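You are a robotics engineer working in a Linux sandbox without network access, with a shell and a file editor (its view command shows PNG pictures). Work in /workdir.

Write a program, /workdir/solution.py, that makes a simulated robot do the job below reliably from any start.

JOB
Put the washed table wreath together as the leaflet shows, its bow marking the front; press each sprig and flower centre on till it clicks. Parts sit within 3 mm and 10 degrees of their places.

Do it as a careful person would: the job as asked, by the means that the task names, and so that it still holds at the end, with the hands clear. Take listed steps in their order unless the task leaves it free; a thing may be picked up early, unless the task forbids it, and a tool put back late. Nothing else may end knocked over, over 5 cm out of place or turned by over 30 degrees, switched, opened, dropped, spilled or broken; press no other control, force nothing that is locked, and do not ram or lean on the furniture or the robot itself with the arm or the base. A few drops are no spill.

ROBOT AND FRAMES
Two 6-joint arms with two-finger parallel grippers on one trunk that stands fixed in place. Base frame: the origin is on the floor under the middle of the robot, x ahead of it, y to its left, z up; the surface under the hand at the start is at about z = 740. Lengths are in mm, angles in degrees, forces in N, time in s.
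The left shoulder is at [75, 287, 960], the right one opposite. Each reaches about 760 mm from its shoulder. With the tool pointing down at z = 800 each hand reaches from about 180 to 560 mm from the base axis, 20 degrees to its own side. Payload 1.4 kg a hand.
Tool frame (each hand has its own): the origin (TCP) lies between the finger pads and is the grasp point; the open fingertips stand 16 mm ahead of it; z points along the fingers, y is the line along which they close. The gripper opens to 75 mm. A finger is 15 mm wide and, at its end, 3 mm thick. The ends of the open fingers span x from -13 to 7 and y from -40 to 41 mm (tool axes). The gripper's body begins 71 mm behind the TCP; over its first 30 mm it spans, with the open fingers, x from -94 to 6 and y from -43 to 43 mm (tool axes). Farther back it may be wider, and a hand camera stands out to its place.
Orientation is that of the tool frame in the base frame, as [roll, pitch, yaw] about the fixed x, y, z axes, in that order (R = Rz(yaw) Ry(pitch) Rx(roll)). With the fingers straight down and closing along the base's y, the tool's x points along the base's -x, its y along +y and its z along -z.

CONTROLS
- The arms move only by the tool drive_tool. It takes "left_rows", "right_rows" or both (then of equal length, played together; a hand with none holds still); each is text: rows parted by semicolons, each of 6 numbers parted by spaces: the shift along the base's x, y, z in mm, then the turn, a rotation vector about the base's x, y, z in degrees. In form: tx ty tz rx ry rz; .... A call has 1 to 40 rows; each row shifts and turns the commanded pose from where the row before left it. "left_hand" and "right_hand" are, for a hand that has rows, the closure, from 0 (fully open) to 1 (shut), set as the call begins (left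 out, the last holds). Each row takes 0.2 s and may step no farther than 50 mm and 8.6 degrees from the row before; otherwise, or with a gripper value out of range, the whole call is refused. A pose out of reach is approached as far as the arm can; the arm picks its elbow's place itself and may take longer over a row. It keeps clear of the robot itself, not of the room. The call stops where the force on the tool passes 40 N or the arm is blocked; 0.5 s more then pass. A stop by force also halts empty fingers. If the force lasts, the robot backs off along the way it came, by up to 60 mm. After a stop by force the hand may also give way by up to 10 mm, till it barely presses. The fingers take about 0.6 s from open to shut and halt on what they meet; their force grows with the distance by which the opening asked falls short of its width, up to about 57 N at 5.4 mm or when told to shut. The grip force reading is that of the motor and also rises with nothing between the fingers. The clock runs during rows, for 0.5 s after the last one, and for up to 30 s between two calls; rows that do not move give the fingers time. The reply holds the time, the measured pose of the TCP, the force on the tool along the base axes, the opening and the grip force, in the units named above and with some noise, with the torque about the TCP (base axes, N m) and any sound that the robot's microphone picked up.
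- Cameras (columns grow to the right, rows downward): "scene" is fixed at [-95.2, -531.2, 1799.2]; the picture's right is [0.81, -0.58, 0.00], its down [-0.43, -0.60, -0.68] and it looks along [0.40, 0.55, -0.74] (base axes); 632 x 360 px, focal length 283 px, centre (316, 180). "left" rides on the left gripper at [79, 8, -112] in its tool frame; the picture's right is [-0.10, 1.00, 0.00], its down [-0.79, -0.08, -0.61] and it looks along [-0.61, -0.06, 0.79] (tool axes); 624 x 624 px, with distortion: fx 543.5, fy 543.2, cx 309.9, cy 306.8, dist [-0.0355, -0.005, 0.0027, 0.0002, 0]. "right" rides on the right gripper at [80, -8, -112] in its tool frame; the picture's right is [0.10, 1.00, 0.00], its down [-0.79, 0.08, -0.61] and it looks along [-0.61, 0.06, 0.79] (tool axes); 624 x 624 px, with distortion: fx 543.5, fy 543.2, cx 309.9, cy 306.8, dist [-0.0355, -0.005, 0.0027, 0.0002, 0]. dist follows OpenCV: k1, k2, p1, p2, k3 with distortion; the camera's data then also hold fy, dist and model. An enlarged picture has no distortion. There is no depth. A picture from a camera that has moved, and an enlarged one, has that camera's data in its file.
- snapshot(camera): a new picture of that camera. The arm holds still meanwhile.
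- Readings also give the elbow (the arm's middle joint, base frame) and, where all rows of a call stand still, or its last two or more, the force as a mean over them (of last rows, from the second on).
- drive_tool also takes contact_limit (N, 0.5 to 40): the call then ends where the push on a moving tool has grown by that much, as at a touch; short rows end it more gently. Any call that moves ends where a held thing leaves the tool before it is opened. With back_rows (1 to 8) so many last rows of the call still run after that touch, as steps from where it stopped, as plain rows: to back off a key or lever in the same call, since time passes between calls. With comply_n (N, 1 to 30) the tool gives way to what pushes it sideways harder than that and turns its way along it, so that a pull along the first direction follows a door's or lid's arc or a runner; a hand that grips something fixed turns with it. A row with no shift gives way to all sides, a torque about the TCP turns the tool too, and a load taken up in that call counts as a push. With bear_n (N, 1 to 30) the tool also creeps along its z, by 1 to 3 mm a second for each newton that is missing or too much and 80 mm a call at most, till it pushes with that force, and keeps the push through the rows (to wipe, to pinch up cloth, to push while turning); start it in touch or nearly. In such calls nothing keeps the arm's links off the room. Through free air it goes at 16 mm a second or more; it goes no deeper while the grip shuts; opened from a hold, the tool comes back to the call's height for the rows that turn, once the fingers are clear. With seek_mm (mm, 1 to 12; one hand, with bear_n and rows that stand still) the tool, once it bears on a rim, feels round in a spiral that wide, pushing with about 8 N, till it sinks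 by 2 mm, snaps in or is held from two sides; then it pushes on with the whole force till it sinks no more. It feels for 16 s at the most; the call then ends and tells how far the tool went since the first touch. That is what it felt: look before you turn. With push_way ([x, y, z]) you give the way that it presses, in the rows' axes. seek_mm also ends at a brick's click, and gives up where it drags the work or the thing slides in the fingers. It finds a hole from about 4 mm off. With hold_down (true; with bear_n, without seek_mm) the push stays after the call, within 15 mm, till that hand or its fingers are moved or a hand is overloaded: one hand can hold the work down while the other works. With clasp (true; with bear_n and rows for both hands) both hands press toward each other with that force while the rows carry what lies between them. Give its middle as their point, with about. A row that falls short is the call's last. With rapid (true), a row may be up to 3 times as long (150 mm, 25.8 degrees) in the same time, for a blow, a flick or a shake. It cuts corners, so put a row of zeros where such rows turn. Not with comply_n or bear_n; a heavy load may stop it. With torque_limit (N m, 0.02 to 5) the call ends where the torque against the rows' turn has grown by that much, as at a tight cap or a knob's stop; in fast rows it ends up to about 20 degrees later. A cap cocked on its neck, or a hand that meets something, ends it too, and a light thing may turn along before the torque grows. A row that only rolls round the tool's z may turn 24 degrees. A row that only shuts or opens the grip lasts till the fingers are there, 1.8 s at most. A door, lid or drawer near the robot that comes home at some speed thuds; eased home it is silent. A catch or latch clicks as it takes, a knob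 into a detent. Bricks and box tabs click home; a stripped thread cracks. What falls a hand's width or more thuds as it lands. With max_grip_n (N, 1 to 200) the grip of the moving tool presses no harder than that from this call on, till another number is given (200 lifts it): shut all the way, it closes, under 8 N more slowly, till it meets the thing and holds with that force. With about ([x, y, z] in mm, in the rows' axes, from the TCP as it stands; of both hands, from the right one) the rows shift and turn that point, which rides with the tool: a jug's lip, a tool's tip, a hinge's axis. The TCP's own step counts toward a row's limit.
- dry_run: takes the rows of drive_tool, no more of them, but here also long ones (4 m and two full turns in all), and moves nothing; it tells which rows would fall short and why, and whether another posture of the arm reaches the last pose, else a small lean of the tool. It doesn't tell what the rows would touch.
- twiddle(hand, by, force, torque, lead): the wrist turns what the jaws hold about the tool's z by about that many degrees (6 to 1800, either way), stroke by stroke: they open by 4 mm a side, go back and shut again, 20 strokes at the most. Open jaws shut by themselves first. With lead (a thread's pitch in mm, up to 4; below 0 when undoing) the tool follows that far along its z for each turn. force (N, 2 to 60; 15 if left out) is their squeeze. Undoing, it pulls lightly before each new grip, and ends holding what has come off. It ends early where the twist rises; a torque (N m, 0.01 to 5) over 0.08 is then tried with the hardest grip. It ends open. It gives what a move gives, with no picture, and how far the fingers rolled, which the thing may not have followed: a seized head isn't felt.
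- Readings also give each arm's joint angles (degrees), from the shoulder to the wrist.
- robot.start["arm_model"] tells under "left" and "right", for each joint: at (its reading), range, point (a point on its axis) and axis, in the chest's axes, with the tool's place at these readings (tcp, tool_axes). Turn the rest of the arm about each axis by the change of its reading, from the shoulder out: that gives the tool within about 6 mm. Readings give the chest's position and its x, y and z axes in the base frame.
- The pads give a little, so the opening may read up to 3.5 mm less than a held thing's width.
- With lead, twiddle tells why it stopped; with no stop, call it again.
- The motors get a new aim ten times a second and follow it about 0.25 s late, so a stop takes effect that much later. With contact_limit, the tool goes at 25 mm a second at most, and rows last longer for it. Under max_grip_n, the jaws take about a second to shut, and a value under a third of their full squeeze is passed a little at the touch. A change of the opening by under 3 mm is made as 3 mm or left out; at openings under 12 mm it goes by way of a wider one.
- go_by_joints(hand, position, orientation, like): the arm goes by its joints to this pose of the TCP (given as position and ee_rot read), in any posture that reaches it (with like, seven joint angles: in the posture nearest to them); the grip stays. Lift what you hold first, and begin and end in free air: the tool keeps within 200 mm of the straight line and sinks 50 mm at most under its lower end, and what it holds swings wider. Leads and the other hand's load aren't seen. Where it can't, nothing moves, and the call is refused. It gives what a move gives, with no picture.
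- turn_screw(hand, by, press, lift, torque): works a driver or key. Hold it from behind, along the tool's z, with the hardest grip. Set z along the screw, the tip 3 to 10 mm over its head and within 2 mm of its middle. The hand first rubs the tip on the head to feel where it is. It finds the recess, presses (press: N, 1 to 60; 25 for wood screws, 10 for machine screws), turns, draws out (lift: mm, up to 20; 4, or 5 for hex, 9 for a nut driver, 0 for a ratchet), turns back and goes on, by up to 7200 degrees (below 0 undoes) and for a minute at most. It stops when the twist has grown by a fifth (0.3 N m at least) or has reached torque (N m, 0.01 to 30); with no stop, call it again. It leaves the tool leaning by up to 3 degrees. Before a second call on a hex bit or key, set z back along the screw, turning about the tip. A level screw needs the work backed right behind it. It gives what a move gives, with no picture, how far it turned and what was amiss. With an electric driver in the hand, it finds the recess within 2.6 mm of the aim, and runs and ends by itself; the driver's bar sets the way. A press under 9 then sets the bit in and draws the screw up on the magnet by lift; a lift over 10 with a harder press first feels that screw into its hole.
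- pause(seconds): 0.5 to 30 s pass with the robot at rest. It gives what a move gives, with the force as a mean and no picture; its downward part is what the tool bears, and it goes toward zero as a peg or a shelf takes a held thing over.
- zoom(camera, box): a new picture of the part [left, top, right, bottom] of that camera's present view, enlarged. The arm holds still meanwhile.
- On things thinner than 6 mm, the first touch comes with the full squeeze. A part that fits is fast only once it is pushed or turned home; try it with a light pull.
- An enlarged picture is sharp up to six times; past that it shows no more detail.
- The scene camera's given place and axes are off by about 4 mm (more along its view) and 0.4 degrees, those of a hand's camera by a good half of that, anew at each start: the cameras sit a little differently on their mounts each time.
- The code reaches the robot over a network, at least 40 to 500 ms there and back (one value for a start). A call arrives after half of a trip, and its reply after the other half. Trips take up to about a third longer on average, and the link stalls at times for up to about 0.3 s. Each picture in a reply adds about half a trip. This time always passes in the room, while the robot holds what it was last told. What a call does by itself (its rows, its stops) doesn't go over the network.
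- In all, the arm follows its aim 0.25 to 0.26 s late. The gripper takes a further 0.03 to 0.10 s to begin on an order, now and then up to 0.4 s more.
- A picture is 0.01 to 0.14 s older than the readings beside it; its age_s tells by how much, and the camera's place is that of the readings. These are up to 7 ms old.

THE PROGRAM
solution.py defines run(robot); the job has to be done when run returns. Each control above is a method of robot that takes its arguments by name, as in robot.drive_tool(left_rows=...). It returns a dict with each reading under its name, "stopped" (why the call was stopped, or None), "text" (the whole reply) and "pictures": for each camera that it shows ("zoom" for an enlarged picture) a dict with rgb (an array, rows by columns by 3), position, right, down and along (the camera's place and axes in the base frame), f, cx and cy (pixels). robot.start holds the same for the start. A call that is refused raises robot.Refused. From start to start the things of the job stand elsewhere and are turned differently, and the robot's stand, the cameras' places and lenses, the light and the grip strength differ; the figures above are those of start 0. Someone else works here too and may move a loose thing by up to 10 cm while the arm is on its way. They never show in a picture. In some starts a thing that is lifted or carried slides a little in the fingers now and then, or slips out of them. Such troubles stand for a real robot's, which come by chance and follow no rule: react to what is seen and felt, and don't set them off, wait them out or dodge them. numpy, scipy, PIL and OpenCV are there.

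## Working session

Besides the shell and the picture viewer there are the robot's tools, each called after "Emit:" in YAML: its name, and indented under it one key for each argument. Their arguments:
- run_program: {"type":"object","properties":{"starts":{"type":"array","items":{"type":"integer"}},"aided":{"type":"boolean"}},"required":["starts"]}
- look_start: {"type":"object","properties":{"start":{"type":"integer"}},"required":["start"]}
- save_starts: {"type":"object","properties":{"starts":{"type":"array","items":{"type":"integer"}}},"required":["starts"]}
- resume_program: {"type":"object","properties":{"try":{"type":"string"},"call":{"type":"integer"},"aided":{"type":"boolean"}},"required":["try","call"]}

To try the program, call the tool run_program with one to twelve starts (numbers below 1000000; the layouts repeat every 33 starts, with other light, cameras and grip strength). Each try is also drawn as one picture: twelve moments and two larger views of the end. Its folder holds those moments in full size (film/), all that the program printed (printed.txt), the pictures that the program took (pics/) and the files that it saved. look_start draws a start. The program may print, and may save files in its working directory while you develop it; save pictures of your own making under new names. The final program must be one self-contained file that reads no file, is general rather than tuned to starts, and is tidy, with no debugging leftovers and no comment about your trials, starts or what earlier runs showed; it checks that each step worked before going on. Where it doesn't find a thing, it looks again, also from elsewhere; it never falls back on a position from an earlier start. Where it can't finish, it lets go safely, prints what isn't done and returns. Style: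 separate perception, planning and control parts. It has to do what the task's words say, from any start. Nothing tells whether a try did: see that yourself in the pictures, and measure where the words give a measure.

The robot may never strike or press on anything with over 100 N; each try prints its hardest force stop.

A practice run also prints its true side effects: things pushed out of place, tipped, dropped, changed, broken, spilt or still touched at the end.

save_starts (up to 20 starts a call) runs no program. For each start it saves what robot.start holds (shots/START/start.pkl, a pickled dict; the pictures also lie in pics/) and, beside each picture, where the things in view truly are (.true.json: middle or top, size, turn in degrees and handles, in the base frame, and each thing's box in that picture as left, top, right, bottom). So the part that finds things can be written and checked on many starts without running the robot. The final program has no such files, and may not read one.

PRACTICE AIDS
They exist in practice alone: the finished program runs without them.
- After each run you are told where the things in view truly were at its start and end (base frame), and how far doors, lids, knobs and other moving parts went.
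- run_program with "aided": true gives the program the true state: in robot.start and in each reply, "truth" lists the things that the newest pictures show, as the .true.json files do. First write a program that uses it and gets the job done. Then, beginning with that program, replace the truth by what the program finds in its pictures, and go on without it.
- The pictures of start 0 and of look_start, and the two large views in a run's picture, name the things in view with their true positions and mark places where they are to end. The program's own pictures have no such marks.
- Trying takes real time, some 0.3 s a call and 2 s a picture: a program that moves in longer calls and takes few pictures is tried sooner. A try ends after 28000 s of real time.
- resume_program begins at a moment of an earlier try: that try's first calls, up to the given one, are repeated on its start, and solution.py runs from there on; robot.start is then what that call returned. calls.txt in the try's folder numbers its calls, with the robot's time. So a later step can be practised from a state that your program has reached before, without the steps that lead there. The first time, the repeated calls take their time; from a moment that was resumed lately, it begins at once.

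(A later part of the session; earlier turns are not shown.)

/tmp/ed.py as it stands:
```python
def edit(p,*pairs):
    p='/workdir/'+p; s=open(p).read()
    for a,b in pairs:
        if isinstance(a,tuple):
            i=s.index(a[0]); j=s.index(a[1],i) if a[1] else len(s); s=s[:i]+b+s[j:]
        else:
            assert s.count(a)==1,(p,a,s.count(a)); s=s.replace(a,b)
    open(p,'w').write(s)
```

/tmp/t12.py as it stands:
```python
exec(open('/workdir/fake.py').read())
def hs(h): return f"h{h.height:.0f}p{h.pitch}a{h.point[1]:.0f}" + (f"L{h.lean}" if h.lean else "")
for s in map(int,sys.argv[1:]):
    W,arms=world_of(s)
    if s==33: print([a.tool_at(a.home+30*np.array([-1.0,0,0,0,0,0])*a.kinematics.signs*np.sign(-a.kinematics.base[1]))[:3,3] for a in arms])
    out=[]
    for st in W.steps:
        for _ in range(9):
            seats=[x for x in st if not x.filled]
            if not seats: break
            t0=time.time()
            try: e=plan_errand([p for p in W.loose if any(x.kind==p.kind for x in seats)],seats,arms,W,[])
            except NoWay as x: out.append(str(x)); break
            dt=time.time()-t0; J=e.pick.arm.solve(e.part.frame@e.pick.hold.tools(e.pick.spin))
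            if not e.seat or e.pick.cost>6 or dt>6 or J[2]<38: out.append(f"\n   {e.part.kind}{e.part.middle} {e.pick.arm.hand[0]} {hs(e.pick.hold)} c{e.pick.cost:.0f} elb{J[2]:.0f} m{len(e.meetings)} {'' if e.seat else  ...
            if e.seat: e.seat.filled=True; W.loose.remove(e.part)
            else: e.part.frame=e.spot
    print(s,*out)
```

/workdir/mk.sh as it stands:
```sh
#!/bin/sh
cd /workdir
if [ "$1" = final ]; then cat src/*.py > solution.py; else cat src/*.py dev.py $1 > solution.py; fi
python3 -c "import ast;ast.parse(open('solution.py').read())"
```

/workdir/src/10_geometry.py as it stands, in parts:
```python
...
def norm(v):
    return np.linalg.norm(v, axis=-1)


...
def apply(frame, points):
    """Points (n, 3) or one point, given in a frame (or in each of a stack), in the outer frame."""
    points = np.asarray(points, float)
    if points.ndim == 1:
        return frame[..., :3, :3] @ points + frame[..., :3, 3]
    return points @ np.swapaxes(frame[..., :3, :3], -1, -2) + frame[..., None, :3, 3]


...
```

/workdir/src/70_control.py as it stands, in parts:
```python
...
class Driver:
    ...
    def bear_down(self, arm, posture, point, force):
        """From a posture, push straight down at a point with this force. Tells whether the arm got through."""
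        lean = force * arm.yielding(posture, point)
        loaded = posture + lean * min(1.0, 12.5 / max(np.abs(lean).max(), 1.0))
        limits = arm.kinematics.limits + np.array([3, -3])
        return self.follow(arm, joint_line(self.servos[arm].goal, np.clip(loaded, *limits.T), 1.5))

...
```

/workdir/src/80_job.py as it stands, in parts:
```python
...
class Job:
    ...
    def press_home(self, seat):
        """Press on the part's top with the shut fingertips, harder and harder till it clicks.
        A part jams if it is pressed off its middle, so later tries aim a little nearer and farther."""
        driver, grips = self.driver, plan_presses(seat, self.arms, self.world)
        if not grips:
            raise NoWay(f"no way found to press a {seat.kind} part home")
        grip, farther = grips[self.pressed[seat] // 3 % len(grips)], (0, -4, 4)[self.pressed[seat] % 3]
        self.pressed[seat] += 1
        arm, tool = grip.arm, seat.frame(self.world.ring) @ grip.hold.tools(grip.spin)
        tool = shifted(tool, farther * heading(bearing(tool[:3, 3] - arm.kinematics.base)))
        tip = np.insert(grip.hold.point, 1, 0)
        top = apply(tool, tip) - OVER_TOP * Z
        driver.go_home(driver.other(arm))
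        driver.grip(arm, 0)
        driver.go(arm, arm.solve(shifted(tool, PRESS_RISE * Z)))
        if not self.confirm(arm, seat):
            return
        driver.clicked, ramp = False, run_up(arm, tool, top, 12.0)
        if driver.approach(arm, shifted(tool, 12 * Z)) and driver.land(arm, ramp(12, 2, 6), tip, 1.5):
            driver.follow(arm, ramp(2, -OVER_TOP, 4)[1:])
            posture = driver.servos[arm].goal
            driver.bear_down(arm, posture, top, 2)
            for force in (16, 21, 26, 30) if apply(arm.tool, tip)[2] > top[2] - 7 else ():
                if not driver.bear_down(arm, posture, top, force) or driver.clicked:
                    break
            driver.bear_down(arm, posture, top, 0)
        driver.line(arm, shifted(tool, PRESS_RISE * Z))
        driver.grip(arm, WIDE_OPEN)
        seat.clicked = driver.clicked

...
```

```bash
cd /workdir && python3 - <<'E'
exec(open('/tmp/ed.py').read())
edit('src/80_job.py',
(('''            driver.bear_down(arm, posture, top, 2)''','''            driver.bear_down(arm, posture, top, 0)'''),
'''            for force in (2, 16, 21, 26, 30):
                through, astray = driver.bear_down(arm, posture, top, force), apply(arm.tool, tip) - top
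                if driver.clicked or not through or norm(astray[:2]) > 7 or -astray[2] > 6.5 + force / 4:
                    break
'''))
E
for n in 110 120 130 140; do echo $n $(cat src/*.py | awk -v n=$n 'length>n' | wc -l); done; cat src/10_geometry.py
```

```text
110 208
120 125
130 69
140 24
# ======================================================================================
# GEOMETRY (mm and degrees; a pose is a 4 x 4 matrix, and most helpers take stacks)
# ======================================================================================

X, Y, Z = np.eye(3)
HANDS = ("left", "right")


def unit(v):
    v = np.asarray(v, float)
    return v / np.maximum(np.linalg.norm(v, axis=-1, keepdims=True), 1e-9)


def norm(v):
    return np.linalg.norm(v, axis=-1)


def heading(deg):
    a = np.radians(deg)
    return np.stack([np.cos(a), np.sin(a), np.zeros_like(a)], -1)


def bearing(v):
    return np.degrees(np.arctan2(v[..., 1], v[..., 0]))


def angle_between(a, b):
    return np.degrees(np.arccos(np.clip((unit(a) * unit(b)).sum(-1), -1, 1)))


def turn(axis, deg):
    """Rotation matrices about one axis."""
    x, y, z = unit(axis)
    cross = np.array([[0, -z, y], [z, 0, -x], [-y, x, 0]])
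    a = np.radians(np.asarray(deg, float))[..., None, None]
    return np.eye(3) + np.sin(a) * cross + (1 - np.cos(a)) * (cross @ cross)


def from_rotvec(v):
    return Rotation.from_rotvec(v, degrees=True).as_matrix()


def to_rotvec(matrix):
    return Rotation.from_matrix(matrix).as_rotvec(degrees=True)


def pose(position=(0, 0, 0), rotation=np.eye(3)):
    position, rotation = np.asarray(position, float), np.asarray(rotation, float)
    out = np.zeros(np.broadcast_shapes(position.shape[:-1], rotation.shape[:-2]) + (4, 4))
    out[..., :3, :3], out[..., :3, 3], out[..., 3, 3] = rotation, position, 1
    return out


def inverse(frame):
    back = np.swapaxes(frame[..., :3, :3], -1, -2)
    return pose(-(back @ frame[..., :3, 3:])[..., 0], back)


def apply(frame, points):
    """Points (n, 3) or one point, given in a frame (or in each of a stack), in the outer frame."""
    points = np.asarray(points, float)
    if points.ndim == 1:
        return frame[..., :3, :3] @ points + frame[..., :3, 3]
    return points @ np.swapaxes(frame[..., :3, :3], -1, -2) + frame[..., None, :3, 3]


def shifted(frame, step):
    return pose(frame[..., :3, 3] + step, frame[..., :3, :3])


def nudged(frame, six):
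    """The frame shifted and turned by six numbers in its own axes."""
    return frame @ pose(six[:3], from_rotvec(six[3:6]))


def axis_frame(origin, axis, x_hint=X):
    """A frame with its z along the axis."""
    z = unit(axis)
    x = x_hint if abs(z @ unit(x_hint)) < 0.99 else np.roll(x_hint, 1)
    x = unit(x - z * (x @ z))
    return pose(origin, np.stack([x, np.cross(z, x), z], -1))


def tool_down(yaw, pitch=0.0, lean=0.0):
    """Fingers down, the camera's side facing away from yaw; pitch tips the fingers toward yaw."""
    return turn(Z, yaw) @ turn(X, lean) @ turn(Y, -np.asarray(pitch, float)) @ np.diag([-1.0, 1.0, -1.0])


class Kinematics:
    """Closed-form kinematics of one arm: yaw, three parallel pitches, wrist yaw and roll."""

    JOINTS = [0, 1, 3, 4, 5, 6]
    STRAIGHT = np.array([0.0, 0.0, 90.0, 0.0, 90.0, 0.0])

    def __init__(self, start, hand):
        model = start["arm_model"][hand]
        chest = pose(start["chest position"], np.array(start["chest axes"]).T)
        at = np.array(model["at"])[self.JOINTS]
        axes = unit(np.array(model["axis"])[self.JOINTS])
        points = np.array(model["point"], float)[self.JOINTS]
        tool = pose(model["tcp"], Rotation.from_matrix(np.array(model["tool_axes"]).T).as_matrix())
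        self.start_tool = chest @ tool
        self.limits = np.array(model["range"])[self.JOINTS]
        moved = pose()
        for i in range(6):
            spin = turn(axes[i], self.STRAIGHT[i] - at[i])
            step = pose(points[i] - spin @ points[i], spin)
            points[i], axes[i] = apply(moved, points[i]), moved[:3, :3] @ axes[i]
            moved = moved @ step
        self.signs = np.sign([axes[0, 2], 1, 1, 1, axes[4, 2], axes[5, 0]])
        self.base = apply(chest, [points[0, 0], points[0, 1], points[1, 2]])
        self.shoulder = (points[1, 0] - points[0, 0]) * X
        self.upper, self.fore = (points[2] - points[1]) * [0, 0, 1], (points[3] - points[2]) * [1, 0, 1]
        self.wrist = (points[4, 0] - points[3, 0]) * X
        self.tool_offset = ((moved @ tool)[:3, 3] - points[3] - self.wrist) * [1, 0, 1]
        self.tool_axes = np.array([[0.0, 0, 1], [0, 1, 0], [-1, 0, 0]])

    def chain(self, joints):
        """The tool's pose, and the shoulder, elbow, wrist pitch and wrist yaw points."""
        a = (np.asarray(joints, float) - self.STRAIGHT) * self.signs
        plane = turn(Z, a[..., 0])
        pitch = np.cumsum(a[..., 1:4], -1)
        links = [plane @ turn(Y, pitch[..., i]) for i in range(3)]
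        points = [self.base + plane @ self.shoulder]
        for link, vector in zip(links, (self.upper, self.fore, self.wrist)):
            points.append(points[-1] + link @ vector)
        hand = links[2] @ turn(Z, a[..., 4]) @ turn(X, a[..., 5])
        return pose(points[-1] + hand @ self.tool_offset, hand @ self.tool_axes), np.stack(points, -2)

    def forward(self, joints):
        return self.chain(joints)[0]

    def inverse(self, tool):
        """Joint angles for the pose; NaN where it lies beyond the arm's length."""
        hand = tool[..., :3, :3] @ self.tool_axes.T
        wrist = tool[..., :3, 3] - hand @ self.tool_offset - self.base
        yaw = bearing(wrist)
        local = turn(Z, -yaw) @ hand
        swing = np.degrees(np.arcsin(np.clip(local[..., 1, 0], -1, 1)))
        pitch = np.degrees(np.arctan2(-local[..., 2, 0], local[..., 0, 0]))
        roll = np.degrees(np.arctan2(-local[..., 1, 2], local[..., 1, 1]))
        out = norm(wrist[..., :2]) - self.shoulder[0] - self.wrist[0] * np.cos(np.radians(pitch))
        up = wrist[..., 2] + self.wrist[0] * np.sin(np.radians(pitch))
        upper, fore, span = norm(self.upper), norm(self.fore), np.hypot(out, up)
        with np.errstate(invalid="ignore"):
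            bend = np.degrees(np.arccos((span**2 - upper**2 - fore**2) / (2 * upper * fore)))
            lift = np.degrees(np.arccos((span**2 + upper**2 - fore**2) / (2 * upper * span)))
        shoulder = np.degrees(np.arctan2(out, up)) - lift
        elbow = bend - np.degrees(np.arctan2(self.fore[0], self.fore[2]))
        return np.stack([yaw, shoulder, elbow, pitch - shoulder - elbow, swing, roll], -1) * self.signs + self.STRAIGHT

    def margin(self, joints):
        """Degrees to the nearest joint limit, the stretched elbow included."""
        low = self.limits[:, 0].copy()
        low[2] = max(low[2], 28.0)
        low[4] = max(low[4], 14.0)
        high = np.minimum(self.limits[:, 1], [180, 180, 180, 180, 166, 180])
        return np.nan_to_num(np.minimum(joints - low, high - joints).min(-1), nan=-99.0)

    def jacobian(self, joints):
        """The tool's shift (mm) and turn (degrees) per degree of each joint."""
        here, there = self.forward(joints), self.forward(joints + 0.01 * np.eye(6))
        return np.hstack([there[:, :3, 3] - here[:3, 3], to_rotvec(there[:, :3, :3] @ here[:3, :3].T)]).T / 0.01


class View:
    """One picture with its lens and the pose that the camera is believed to have."""

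    def __init__(self, picture):
        self.rgb = np.asarray(picture["rgb"])
        axes = np.array([picture["right"], picture["down"], picture["along"]], float).T
        self.stated = pose(picture["position"], Rotation.from_matrix(axes).as_matrix())
        self.pose = self.stated
        self.focal = np.array([picture["f"], picture.get("fy", picture["f"])], float)
        self.middle = np.array([picture["cx"], picture["cy"]], float) - 0.5
        self.distortion = np.array(picture.get("dist", np.zeros(5)), float)
        self.size = np.array(self.rgb.shape[1::-1])
        self.arm, self.joints, self.hidden = None, None, None

    @cached_property
    def labels(self):
        return label_colours(self)

    @property
    def eye(self):
        return self.pose[:3, 3]

    def project(self, points, camera=None):
        camera = self.pose if camera is None else camera
        local = (np.asarray(points, float) - camera[:3, 3]) @ camera[:3, :3]
        depth = np.maximum(local[..., 2], 1.0)
        x, y = np.clip(local[..., 0] / depth, -1.6, 1.6), np.clip(local[..., 1] / depth, -1.6, 1.6)
        k1, k2, p1, p2, k3 = self.distortion
        r2 = x * x + y * y
        gain = 1 + r2 * (k1 + r2 * (k2 + r2 * k3))
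        bent = np.stack([x * gain + 2 * p1 * x * y + p2 * (r2 + 2 * x * x),
                         y * gain + p1 * (r2 + 2 * y * y) + 2 * p2 * x * y], -1)
        return bent * self.focal + self.middle

    def ray(self, pixels):
        pixels = np.asarray(pixels, float)
        matrix = np.array([[self.focal[0], 0, self.middle[0]], [0, self.focal[1], self.middle[1]], [0, 0, 1]])
        flat = cv2.undistortPoints(pixels.reshape(-1, 1, 2), matrix, self.distortion).reshape(-1, 2)
        return unit(np.c_[flat, np.ones(len(flat))] @ self.pose[:3, :3].T).reshape(pixels.shape[:-1] + (3,))

    def on_level(self, pixels, height):
        ray = self.ray(pixels)
        return self.eye + ray * ((height - self.eye[2]) / np.minimum(ray[..., 2], -1e-3))[..., None]

    def scale(self, point):
        """Pixels per millimetre at the point."""
        return self.focal[0] / max((point - self.eye) @ self.pose[:3, 2], 1.0)

    def inside(self, pixels, border=0):
        return ((pixels >= border) & (pixels <= self.size - 1 - border)).all(-1)


def sample(image, pixels):
    return map_coordinates(image, [pixels[..., 1], pixels[..., 0]], order=1, mode="nearest")


def grid(*axes):
    """All combinations of the given values, one array for each axis."""
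    return [values.ravel() for values in np.meshgrid(*[np.asarray(a, float) for a in axes], indexing="ij")]


def hoops(*rings, count=8):
    """Points on circles, each given as (height, radius)."""
    return np.vstack([radius * heading((np.arange(count) + k / 2) * 360.0 / count) + height * Z for k, (height, radius) in enumerate(rings)])


def between(first, second, count):
    """Poses on the straight way from one pose to another, without the first."""
    shares = np.linspace(0, 1, count + 1)[1:, None]
    swing = to_rotvec(second[:3, :3] @ first[:3, :3].T)
    return pose(first[:3, 3] + shares * (second[:3, 3] - first[:3, 3]), from_rotvec(shares * swing) @ first[:3, :3])


class Solid:
    """A box, or a cylinder along z, given by its middle and its half sizes."""

    def __init__(self, frame, half, is_round=False):
        self.back, self.half, self.is_round = inverse(frame), np.array(half, float), is_round
        reach = np.abs(frame[:3, :3]) @ self.half
        self.low, self.high = frame[:3, 3] - reach, frame[:3, 3] + reach

    def distance(self, points):
        beyond = np.abs(apply(self.back, points))
        if self.is_round:
            beyond = np.stack([np.hypot(beyond[:, 0], beyond[:, 1]), beyond[:, 2]], -1)
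        beyond = beyond - self.half[-beyond.shape[1]:]
        return norm(np.maximum(beyond, 0)) + np.minimum(beyond.max(1), 0)


def cylinder_solid(frame, x, y, low, high, radius):
    return Solid(frame @ pose([x, y, (low + high) / 2]), (radius, radius, (high - low) / 2), True)


def box_solid(frame, xs, ys, zs):
    bounds = np.array([xs, ys, zs], float)
    return Solid(frame @ pose(bounds.mean(1)), (bounds[:, 1] - bounds[:, 0]) / 2)


def clearance(centres, radii, solids, limit=25.0):
    """For each set of balls (sets, balls, 3), the least gap to the solids, up to the limit."""
    gaps = np.full(centres.shape[:2], float(limit))
    if not gaps.size:
        return np.zeros(len(centres))
    reach = np.broadcast_to(radii, gaps.shape[1:])[:, None] + limit
    low, high = centres.min(0) - reach, centres.max(0) + reach
    for solid in solids:
        near = np.flatnonzero(((low < solid.high) & (high > solid.low)).all(1))
        if len(near):
            found = solid.distance(centres[:, near].reshape(-1, 3)).reshape(len(centres), -1)
            gaps[:, near] = np.minimum(gaps[:, near], found - (reach[near, 0] - limit))
    return gaps.min(1)


def ball_gap(centres, radii, other_centres, other_radii):
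    """The least gap between two sets of balls; either may be a stack of sets."""
    squared = ((centres**2).sum(-1)[..., :, None] + (other_centres**2).sum(-1)[..., None, :]
               - 2 * centres @ np.swapaxes(other_centres, -1, -2))
    return (np.sqrt(np.maximum(squared, 0)) - radii[:, None] - other_radii).min((-1, -2))
```

```bash
cd /workdir && cat src/30_ring.py; sed -n 1,30p src/35_colour.py; cat src/45_aim.py
```

```text
# ======================================================================================
# PERCEPTION: outlines, the ring, and the arms' calibration on it
# ======================================================================================

def fill_hulls(view, point_sets):
    mask = np.zeros(view.rgb.shape[:2], np.uint8)
    for points in point_sets:
        hull = cv2.convexHull(view.project(points).astype(np.float32))
        cv2.fillConvexPoly(mask, np.round(np.clip(hull, -9000, 9000) * 16).astype(np.int32), 1, shift=4)
    return mask


def gripper_mask(view, tool, width, grow=10):
    """Where a hand's own camera sees its gripper."""
    parts = [corners for side in (-1, 1) for corners in finger_corners(width, side)]
    parts.append(np.array([(x, y, z) for x in (-60, 6) for y in (-70, 70) for z in (-95, -68)], float))
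    mask = fill_hulls(view, [apply(tool, corners) for corners in parts])
    reach = int(grow * view.focal[0] / 540)
    return cv2.distanceTransform(1 - mask, cv2.DIST_L2, 3) <= reach


def cylinder_outline(view, frame, cylinders, step=2.0):
    """Points (in the frame) on the joint outline of upright cylinders, and its normals in the picture."""
    eye = apply(inverse(frame), view.eye)
    points, tangents, outwards = [], [], []
    for x, y, low, high, radius in cylinders:
        toward, distance = bearing(eye - [x, y, 0]), np.hypot(eye[0] - x, eye[1] - y)
        half = np.degrees(np.arccos(min(1.0, radius / max(distance, 1e-6))))
        count = int(np.clip(4 * radius / step + 1, 4, 40))
        spread = (np.arange(count) + 0.5) / count
        far, near = toward + half + (360 - 2 * half) * spread, toward - half + 2 * half * spread
        rims = [(far if eye[2] > high else near, high), (near if eye[2] > low else far, low)]
        for angles, level in rims if distance > radius else [(360 * spread, high if eye[2] > high else low)]:
            points.append(radius * heading(angles) + [x, y, level])
            tangents.append(heading(angles + 90))
            outwards.append(heading(angles))
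        count = int((high - low) / step)
        for angle in (toward - half, toward + half) if distance > 2 * radius and count else ():
            levels = low + (high - low) * (np.arange(count) + 0.5) / count
            points.append(radius * heading(angle) + [x, y, 0] + levels[:, None] * Z)
            tangents.append(np.tile(Z, (count, 1)))
            outwards.append(np.tile(heading(angle), (count, 1)))
    points, tangents, outwards = map(np.vstack, (points, tangents, outwards))
    pixels = view.project(apply(frame, points))
    along = view.project(apply(frame, points + 0.1 * tangents)) - pixels
    normals = unit(along[:, ::-1] * [1, -1])
    normals *= np.sign((normals * (view.project(apply(frame, points + 0.1 * outwards)) - pixels)).sum(1))[:, None]
    covered = fill_hulls(view, [apply(frame, cylinder_points(c, 24)) for c in cylinders])
    free = view.inside(pixels, 8) & (sample(covered, pixels + 3 * normals) == 0)
    return points[free], normals[free]


def find_edges(strength, member, pixels, normals, reach, least, blur=1.0):
    """Along each normal, where the strength falls most on leaving the member mask."""
    steps = np.arange(-reach - 2 * blur, reach + 2.01 * blur, 0.5 * blur)
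    line = pixels[:, None] + steps[None, :, None] * normals[:, None]
    values, inside = sample(strength, line), sample(member, line) > 0.5
    fall, steps = values[:, :-4] - values[:, 4:], steps[2:-2]
    usable = fall * (inside[:, :-4] | np.c_[inside[:, :2], inside[:, :-6]])
    best = np.clip((usable * np.exp(-0.5 * (steps / (1.2 * reach))**2)).argmax(1), 1, len(steps) - 2)
    rows = np.arange(len(pixels))
    before, at, after = fall[rows, best - 1], fall[rows, best], fall[rows, best + 1]
    fine = np.clip(0.5 * (before - after) / np.minimum(before - 2 * at + after, -1e-6), -1, 1) * 0.5 * blur
    return pixels + (steps[best] + fine)[:, None] * normals, usable[rows, best] > least


def peg_colour(view):
    """How much greener than red each pixel is, and which pixels have the pegs' green."""
    red, green, blue = cv2.split(cv2.GaussianBlur(view.rgb.astype(np.float32), (0, 0), 0.7))
    return green - red, ((green > 1.15 * red + 3) & (green > 1.3 * blue + 3)).astype(np.float32)


def fit_cylinders(view, frame, cylinders, colour, reaches, slack):
    """The frame moved till the cylinders' outline lies on the coloured edges; slack is how far each
    of its six freedoms may be off. Also gives the edges found and the share of the outline that matched."""
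    strength, member = colour
    pivot = pose(np.mean([(c[0], c[1], c[3]) for c in cylinders], axis=0))
    start, change = frame @ pivot, np.zeros(6)
    for reach in reaches:
        points, normals = cylinder_outline(view, frame, cylinders)
        if len(points) < 6:
            return frame, None, 0.0
        edges, found = find_edges(strength, member, view.project(apply(frame, points)), normals, reach, 5.0)
        if found.sum() < 6:
            return frame, None, 0.0
        points, normals, edges = points[found], normals[found], edges[found]

        def misfit(six):
            moved = nudged(start, six * slack) @ inverse(pivot)
            across = ((view.project(apply(moved, points)) - edges) * normals).sum(1)
            return np.r_[np.sign(across) * np.sqrt(np.log1p((4 * across / reach)**2)), six]
        change = least_squares(misfit, change, method="lm").x
        frame = nudged(start, change * slack) @ inverse(pivot)
    close = np.abs(((view.project(apply(frame, points)) - edges) * normals).sum(1)) < 0.4 * reaches[-1]
    return frame, (points[close], normals[close], edges[close]), close.sum() / len(found)


def top_down(view, height, x_range, y_range, cell):
    """The picture laid flat on a level: cell positions, their pixels, and their colours."""
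    xs, ys = np.arange(*x_range, cell), np.arange(*y_range, cell)
    cells = np.stack(np.meshgrid(xs, ys, [height], indexing="ij"), -1)[:, :, 0]
    pixels = view.project(cells).astype(np.float32)
    pixels[((cells - view.eye) @ view.pose[:3, 2]) < 20] = -99
    return cells, pixels, cv2.remap(view.rgb, pixels, None, cv2.INTER_LINEAR)


def spot_ring(view, hidden):
    """The middle of the dark ring on its pale plate, and how well it matches (0 to 1)."""
    cell = 3.0
    cells, pixels, flat = top_down(view, 757.0, (100, 800), (-400, 500), cell)
    seen = view.inside(pixels) & (sample(hidden.astype(np.uint8), pixels) == 0)
    pale = np.log(flat[..., 2].astype(np.float32) + 12)
    span = np.arange(-42, 43) * cell
    radius = np.hypot(span[:, None], span[None])
    bright = ((radius > 36) & (radius < 64)) | ((radius > 110) & (radius < 118)) | (radius < 22)
    dark = (radius > 76) & (radius < 100)

    def total(image, kernel):
        return cv2.filter2D((image * seen).astype(np.float32), -1, kernel.astype(np.float32), borderType=cv2.BORDER_CONSTANT)
    counts = [np.maximum(total(np.ones_like(pale), k), 1) for k in (bright, dark)]
    means = [total(pale, k) / n for k, n in zip((bright, dark), counts)]
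    spread = sum(total(pale**2, k) / n - m**2 for k, n, m in zip((bright, dark), counts, means)) / 2
    gap = np.maximum(means[0] - means[1], 0) / 2
    score = gap**2 / (gap**2 + spread + 0.01) * np.minimum(1, np.minimum(counts[0] / bright.sum(), counts[1] / dark.sum()) / 0.55)
    best = np.unravel_index(score.argmax(), score.shape)
    return cells[best] * [1, 1, 0], float(score[best])


def match_pegs(view, ring, colour, pegs, shift, spins):
    """Coarse search: the ring's pose that lays most of the pegs on green."""
    points = np.array([(x, y, level) for i in pegs for x, y, low, high, _ in peg_cylinders(i) for level in [(low + high) / 2]])
    between = np.array([turn(Z, 15) @ PEGS[i] + RING_TOP * Z for i in pegs])
    distance = cv2.distanceTransform((colour[1] == 0).astype(np.uint8), cv2.DIST_L2, 3)
    steps = np.arange(-shift, shift + 1, 3)
    offsets = np.stack(np.meshgrid(steps, steps), -1).reshape(-1, 2)
    toward = unit(view.eye - apply(ring, RING_TOP * Z))
    best = (np.inf,)
    for spin in spins:
        for nearer in (-12, 0, 12):
            trial = shifted(ring @ pose(rotation=turn(Z, spin)), nearer * toward)
            pixels = np.round(view.project(apply(trial, np.vstack([points, between])))[None] + offsets[:, None]).astype(int)
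            seen = view.inside(pixels)
            pixels = np.clip(pixels, 0, view.size - 1)
            gaps = distance[pixels[..., 1], pixels[..., 0]]
            cost = np.where(seen, np.minimum(gaps, 12), 9)[:, :len(points)].sum(1) + 6 * (seen & (gaps < 1))[:, len(points):].sum(1)
            if cost.min() < best[0]:
                best = (cost.min(), trial, offsets[cost.argmin()])
    _, trial, offset = best
    swing = view.pose @ pose(rotation=from_rotvec(np.degrees([-offset[1], offset[0], 0] / view.focal[0])))
    wanted = view.project(apply(trial, points)) + offset
    trial = swing @ inverse(view.pose) @ trial @ pose(RING_TOP * Z)
    fine = least_squares(lambda six: np.r_[(view.project(apply(nudged(trial, six), points - RING_TOP * Z)) - wanted).ravel(), 3 * six[3:5]],
                         np.zeros(6), method="lm").x
    return nudged(trial, fine) @ pose(-RING_TOP * Z)


def fit_ring(view, ring, shift=60, spins=np.arange(-8, 9, 2), pegs=range(12)):
    """The ring's pose as this picture shows it, with the matched edges; None if it isn't seen well."""
    colour = peg_colour(view)
    cylinders = [c for i in pegs for c in peg_cylinders(i)]
    ring = match_pegs(view, ring, colour, pegs, shift, spins)
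    ring, edges, share = fit_cylinders(view, ring, cylinders, colour, (10, 6, 4, 3, 2.5), np.array([30, 30, 30, 8, 8, 8.0]))
    if edges is None or share < 0.5 or len(edges[0]) < 150:
        return None
    return ring, edges


def bow_votes(view, ring):
    """How much red lies where the bow would be, for each quarter turn of the ring."""
    red, green, blue = cv2.split(cv2.GaussianBlur(view.rgb.astype(np.float32), (0, 0), 1.0))
    mask = ((red > 2.2 * green) & (red > 1.9 * blue) & (red > 30)).astype(np.float32)
    pixels = [view.project(apply(ring @ pose(rotation=turn(Z, 90 * k)), BOW)) for k in range(4)]
    return np.array([(sample(mask, p) * view.inside(p)).mean() for p in pixels])


def calibrate(arms, sightings, ring):
    """Fit the arms' errors and the ring's place to sightings of (arm, joints, ring as seen from the camera).
    Gives the ring, and the widest gap that is left."""
    probes = np.vstack([PEGS[::3] + PEG_TOP * Z, [[0, 0, 860.0]]])
    groups = [(arm, *map(np.array, zip(*[s[1:] for s in sightings if s[0] is arm]))) for arm in arms if any(s[0] is arm for s in sightings)]

    def unpack(values):
        for arm, own in zip(arms, values[:34].reshape(2, 17)):
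            arm.set_errors(own)
        return ring @ pose([values[34], values[35], 0], turn(Z, values[36]))

    def gaps(values):
        placed = apply(unpack(values), probes)
        return np.concatenate([apply(arm.tool_at(joints) @ arm.mount @ seen, probes) - placed for arm, joints, seen in groups])

    expected = np.r_[np.tile([0.5, 0.6, 0.5, 2, 1.5, 3, 1.5, 1.5, 2, 0.15, 0.15, 0.15, 8, 3, 2.5, 0.2, 1.0], 2), 100, 100, 30]
    values = least_squares(lambda v: np.r_[gaps(v).ravel() / 0.6, v / expected], np.zeros(37), loss="soft_l1", f_scale=2.0).x
    return unpack(values), norm(gaps(values)).max()


# ======================================================================================
# PERCEPTION: colours
# ======================================================================================

COLOURS = ("unseen", "other", "wood", "grey", "cream", "amber", "yellow", "pink", "purple", "red", "tube", "leaf", "dark")
CODE = {name: code for code, name in enumerate(COLOURS)}


def plate_colour(view, ring):
    """The colour of the plate inside the ring, which serves as this camera's white."""
    pixels = view.project(apply(ring, 50 * heading(np.arange(0, 360, 5.0)) + PLATE_TOP * Z))
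    pixels = pixels[view.inside(pixels) & (sample(view.hidden, pixels) == 0)]
    return np.array([np.median(sample(view.rgb[..., channel], pixels)) for channel in range(3)], float)


def chroma(view, blur=0.8):
    """Per pixel, as logarithms and against the camera's white: red over green, blue over green, brightness."""
    red, green, blue = cv2.split(np.log((cv2.GaussianBlur(view.rgb.astype(np.float32), (0, 0), blur) / view.arm.white + 0.022).astype(np.float32)))
    return red - green, blue - green, np.maximum(np.maximum(red, green), blue)


def label_colours(view):
    """For each pixel, the code of its colour."""
    red, blue, light = chroma(view, 0.8 * max(1.0, view.focal[0] / 1100))
    shaded = (light < -1.6) & (blue > -0.8) & (blue < -0.25) & (red < 0.1)
    tests = {
        "grey": (red > -0.16) & (red < 0.12) & (blue > -0.07) & (blue < 0.25) & (light > -1.3),
        "cream": (red > -0.03) & (red < 0.17) & (blue <= -0.07) & (blue > -0.5) & (light > -1.5),


# ======================================================================================
# PERCEPTION: a part in the fingers, and the seat under it
# ======================================================================================

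# What shows of each part: convex pieces, with how ragged their outline is, and the colours that they have.
GAUGES = {"sprig": [(hoops((1.5, 6.5), (15, 6.5), count=24), 0.6), (hoops((15, 9), (19, 22.5), (37, 18), (61, 10), count=24), 5.0)],
          "flower": [(hoops((1.5, 9), (4, 23), (8, 23), count=24), 2.5)], "centre": [(hoops((1.3, 9), (16, 9), count=24), 0.6)],
          "candle": [(hoops((2, 24.8), (87.5, 24.8), count=48), 0.6)]}
GAUGE_COLOURS = {**OWN_COLOURS, "berry": ("dark", "red", "leaf", "tube"), "pink": ("pink", "red"), "candle": GROUND}


def in_sight(view, points, solids, holder, start=4.0):
    """Which of the points the picture shows, past the solids and the holder's gripper."""
    lines = points[:, None] + unit(view.eye - points)[:, None] * np.arange(start, 130, 4.0)[:, None]
    centres, radii = gripper_balls(holder.hand, round(holder.width))
    fingers = radii < 14.5
    pixels = view.project(points)
    return (view.inside(pixels, 6) & (clearance(lines, 0.0, solids, 3.0) > 0)
            & (ball_gap(lines, np.zeros(lines.shape[1]), apply(holder.tool, centres[fingers]), radii[fingers]) > 0.8)
            & ((view.arm is holder) | (sample(view.hidden, pixels) == 0)))


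def locate_ring(views, world, holder):
    """The ring as the holder's camera has it, fitted to its bare pegs; the other pictures' cameras are set right on it.
    Also gives the share of the pegs' outline that matched."""
    cylinders, parts = world.bare_pegs(), world.fitted + [holder.held]
    solids = [solid for part in parts for solid in part.solids(3.0 * (part.family == "sprig"))]
    leaves = [part.outline()[1] for part in parts + world.loose if part.kind == "leaf"]
    colours, cameras, pivot = [peg_colour(view) for view in views], [view.pose for view in views], pose(PEG_TOP * Z)
    slack = np.r_[2.5, 2.5, 0.7, 0.15, 0.15, 1.5, np.concatenate([np.r_[1, 1, 1, 0.15, 0.15, 0.15] * (view.arm is not holder) for view in views])]

    def placed(values):
        own, *others = (values * slack).reshape(-1, 6)
        return nudged(world.ring @ pivot, own) @ inverse(pivot), list(map(nudged, cameras, others))

    values, ring, share = np.zeros(len(slack)), world.ring, 0.0
    for reach in (5.0, 3.0, 1.8, 1.2):
        matches, asked = [], 0
        for view, colour in zip(views, colours):
            points, normals = cylinder_outline(view, ring, cylinders, 1.5)
            pixels, scale = view.project(apply(ring, points)), view.scale(apply(ring, PEG_TOP * Z))
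            shown = in_sight(view, apply(ring, points), solids, holder) & (sample(fill_hulls(view, leaves), pixels) == 0)
            edges, found = find_edges(*colour, pixels[shown], normals[shown], reach * scale, 4.0)
            matches.append((view, points[shown][found], normals[shown][found] / scale, edges[found]))
            asked += shown.sum()

        def gaps(values):
            frame, moved = placed(values)
            return np.concatenate([((view.project(apply(frame, points), camera) - edges) * normals).sum(1)
                                   for (view, points, normals, edges), camera in zip(matches, moved)])

        def misfit(values):
            across = gaps(values)
            return np.r_[np.sign(across) * np.sqrt(np.log1p((4 * across / reach)**2)), values]
        values = least_squares(misfit, values, method="lm").x
        ring, moved = placed(values)
        for view, camera in zip(views, moved):
            view.pose = camera
        share = (np.abs(gaps(values)) < 0.6).sum() / (asked + 3)
    return ring, share


def hull_outline(view, frame, points, step):
    """Evenly spaced points on the outline of a convex body, and the outward directions there, all in its frame."""
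    pixels = view.project(apply(frame, points))
    loop = cv2.convexHull(pixels.astype(np.float32), returnPoints=False)[:, 0]
    loop = np.r_[loop, loop[0]]
    length = np.r_[0, np.cumsum(norm(np.diff(pixels[loop], axis=0)))] / view.scale(frame[:3, 3])
    marks = np.arange(0, length[-1], step)

    def along(values, lead):
        return np.stack([np.interp((marks + lead) % length[-1], length, column) for column in values[loop].T], -1)
    normals = unit(along(pixels, 0.5) - along(pixels, -0.5))[:, ::-1] * [1, -1]
    return along(points, 0), normals @ view.pose[:3, :2].T @ frame[:3, :3]


class HeldSight:
    """One picture of a held part, to be asked how well poses of that part fit it."""

    def __init__(self, view, holder, world):
        part, self.view, self.scale = holder.held, view, view.scale(holder.held.middle)
        self.gauges = GAUGES[part.family]
        nearer = [other for other in world.fitted if norm(other.middle - view.eye) < norm(part.middle - view.eye) and other.length > 99]
        covered = fill_hulls(view, [apply(holder.tool, corners) for side in (-1, 1) for corners in finger_corners(holder.width, side)]
                             + [points for other in nearer for points in other.outline()])
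        seen = (cv2.distanceTransform(1 - covered, cv2.DIST_L2, 3) > 1.2 * self.scale) & ~view.hidden
        own = np.isin(view.labels, [CODE[name] for name in GAUGE_COLOURS[part.kind]])
        layers = np.dstack([seen, own, np.dstack(chroma(view)) * [2, 2, 1]]).astype(np.float32)
        self.layers = [cv2.GaussianBlur(layer, (0, 0), 0.2 * self.scale) for layer in (layers[..., :2], layers[..., 2:])]

    def probes(self, frame, spread):
        """For each piece: pairs of points (the part's frame) just inside and outside its outline, and their weight."""
        found = []
        for index, (body, ragged) in enumerate(self.gauges):
            step = max(1.5, spread, ragged / 2)
            points, outward = hull_outline(self.view, frame, body, step)
            for other, rough in self.gauges[:index] + self.gauges[index + 1:]:
                hull = cv2.convexHull(self.view.project(apply(frame, other)).astype(np.float32))
                free = np.array([cv2.pointPolygonTest(hull, pixel, True) for pixel in self.view.project(apply(frame, points))]) < -0.6 * rough * self.scale
                points, outward = points[free], outward[free]
            depths = np.hypot(ragged * np.array([0.4, 1.0, 1.4]), spread * np.array([0.3, 0.6, 1.0]))[:, None, None]
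            pairs = np.stack([points - depths * outward, points + depths * outward]).reshape(2, -1, 3)
            found += [(pairs, ragged < 1, step / 3 / (2.5 + 1.2 * ragged))] if len(points) else []
        return found

    def match(self, frames, probes):
        """For each frame: how much of the outline shows a step out of the part's colours, and how much of it is in sight."""
        matched, asked = np.zeros((2, len(frames)))
        for pairs, clean, weight in probes:
            pixels = [self.view.project(apply(frames, points)).astype(np.float32) for points in pairs]
            (inner, outer), tints = ([cv2.remap(layer, at, None, cv2.INTER_LINEAR) for at in pixels] for layer in self.layers)
            step = np.maximum(1 - outer[..., 1], clean * np.minimum(norm(tints[0] - tints[1]) / 0.4, 1))
            seen = weight * inner[..., 0] * outer[..., 0]
            matched, asked = matched + (seen * inner[..., 1] * step).sum(1), asked + seen.sum(1)
        return matched, asked


def locate_held(views, holder, world):
    """The held part's frame in the tool's, and the share of its outline that matched.
    It is most likely where it was thought to be, but may have slid and turned between the pads."""
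    sights = [HeldSight(view, holder, world) for view in views]
    pivot, tool = pose(apply(holder.in_hand, holder.hold.height * Z)), holder.tool
    slack = np.array([2.2, 0.7, 2.2, 2.0, 2.5, 2.0])

    def in_hand(values):
        return pivot @ pose(values[..., :3], from_rotvec(values[..., 3:])) @ inverse(pivot) @ holder.in_hand

    def matcher(values, spread):
        probes = [sight.probes(tool @ in_hand(values), spread) for sight in sights]
        return lambda trials: np.sum([sight.match(tool @ in_hand(trials), own) for sight, own in zip(sights, probes)], 0)

    def scorer(values, spread):
        match = matcher(values, spread)

        def score(trials):
            (matched, asked), strain = match(trials), (trials / slack)**2
            return matched - 0.3 * asked - 0.25 * strain[:, 1] - 1.6 * np.log1p(np.delete(strain, 1, 1).sum(1) / 3)
        return score

    def refine(values):
        for spread, reach in ((3.0, 1.3), (1.3, 0.7)):
            values, worth = climb(scorer(values, spread), values, slack * reach, 9, 120, lean=True)
        return worth, values

    slips = []
    for swing in np.arange(-48, 49, 8):
        trials = np.stack(grid(np.arange(-33, 34, 3), [0], np.arange(-33, 34, 3), [0], [swing], [0]), 1)
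        trials = trials[np.min([solid.distance(apply(inverse(in_hand(trials)), pivot[:3, 3])) for solid in Part(holder.held.kind, pose()).solids()], 0) < 4]
        worths = scorer(np.r_[0, 0, 0, 0, swing, 0], 4.0)(trials)
        slips.append((worths.max(), trials[worths.argmax()]))
    starts = [np.zeros(6)] + [values for _, values in sorted(slips, key=lambda slip: -slip[0])[:2]]
    values = max(map(refine, starts), key=lambda fit: fit[0])[1]
    matched, asked = matcher(values, 1.3)(values[None])[:, 0]
    return in_hand(values), float(matched / (asked + 3))
```

```bash
cd /workdir && sh mk.sh && python3 -c "import solution" && (timeout 500 python3 /tmp/t12.py 36 43 2>&1 | tail -20)
```

```text
36 
   leaf[631.5 430.  759.6] l h36p120a13L30 c6 elb72 m0 [497.4 -22.6 755.5] t10 
   purple[ 534.8 -208.3  757.8] r h2p10a16 c2 elb70 m0 [368.9  -1.  740. ] t1 
   centre[ 444.6 -239.6  751.2] l h6p45a16 c7 elb40 m0  t0 
   centre[ 582.2 -304.6  747.7] r h4p10a16 c1 elb49 m0 [ 392.8 -103.4  744. ] t1
43 
   berry[703.4 429.1 756.4] l h36p-43a8L-30 c6 elb41 m0 [397.8   0.4 755.5] t2 
   purple[ 536.4 -233.8  758.6] r h2p10a16 c2 elb69 m0 [367.3   0.4 740. ] t2 
   centre[ 502.6 -333.9  747.9] r h4p0a16 c0 elb67 m0 [ 400.1 -121.6  744. ] t2
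```

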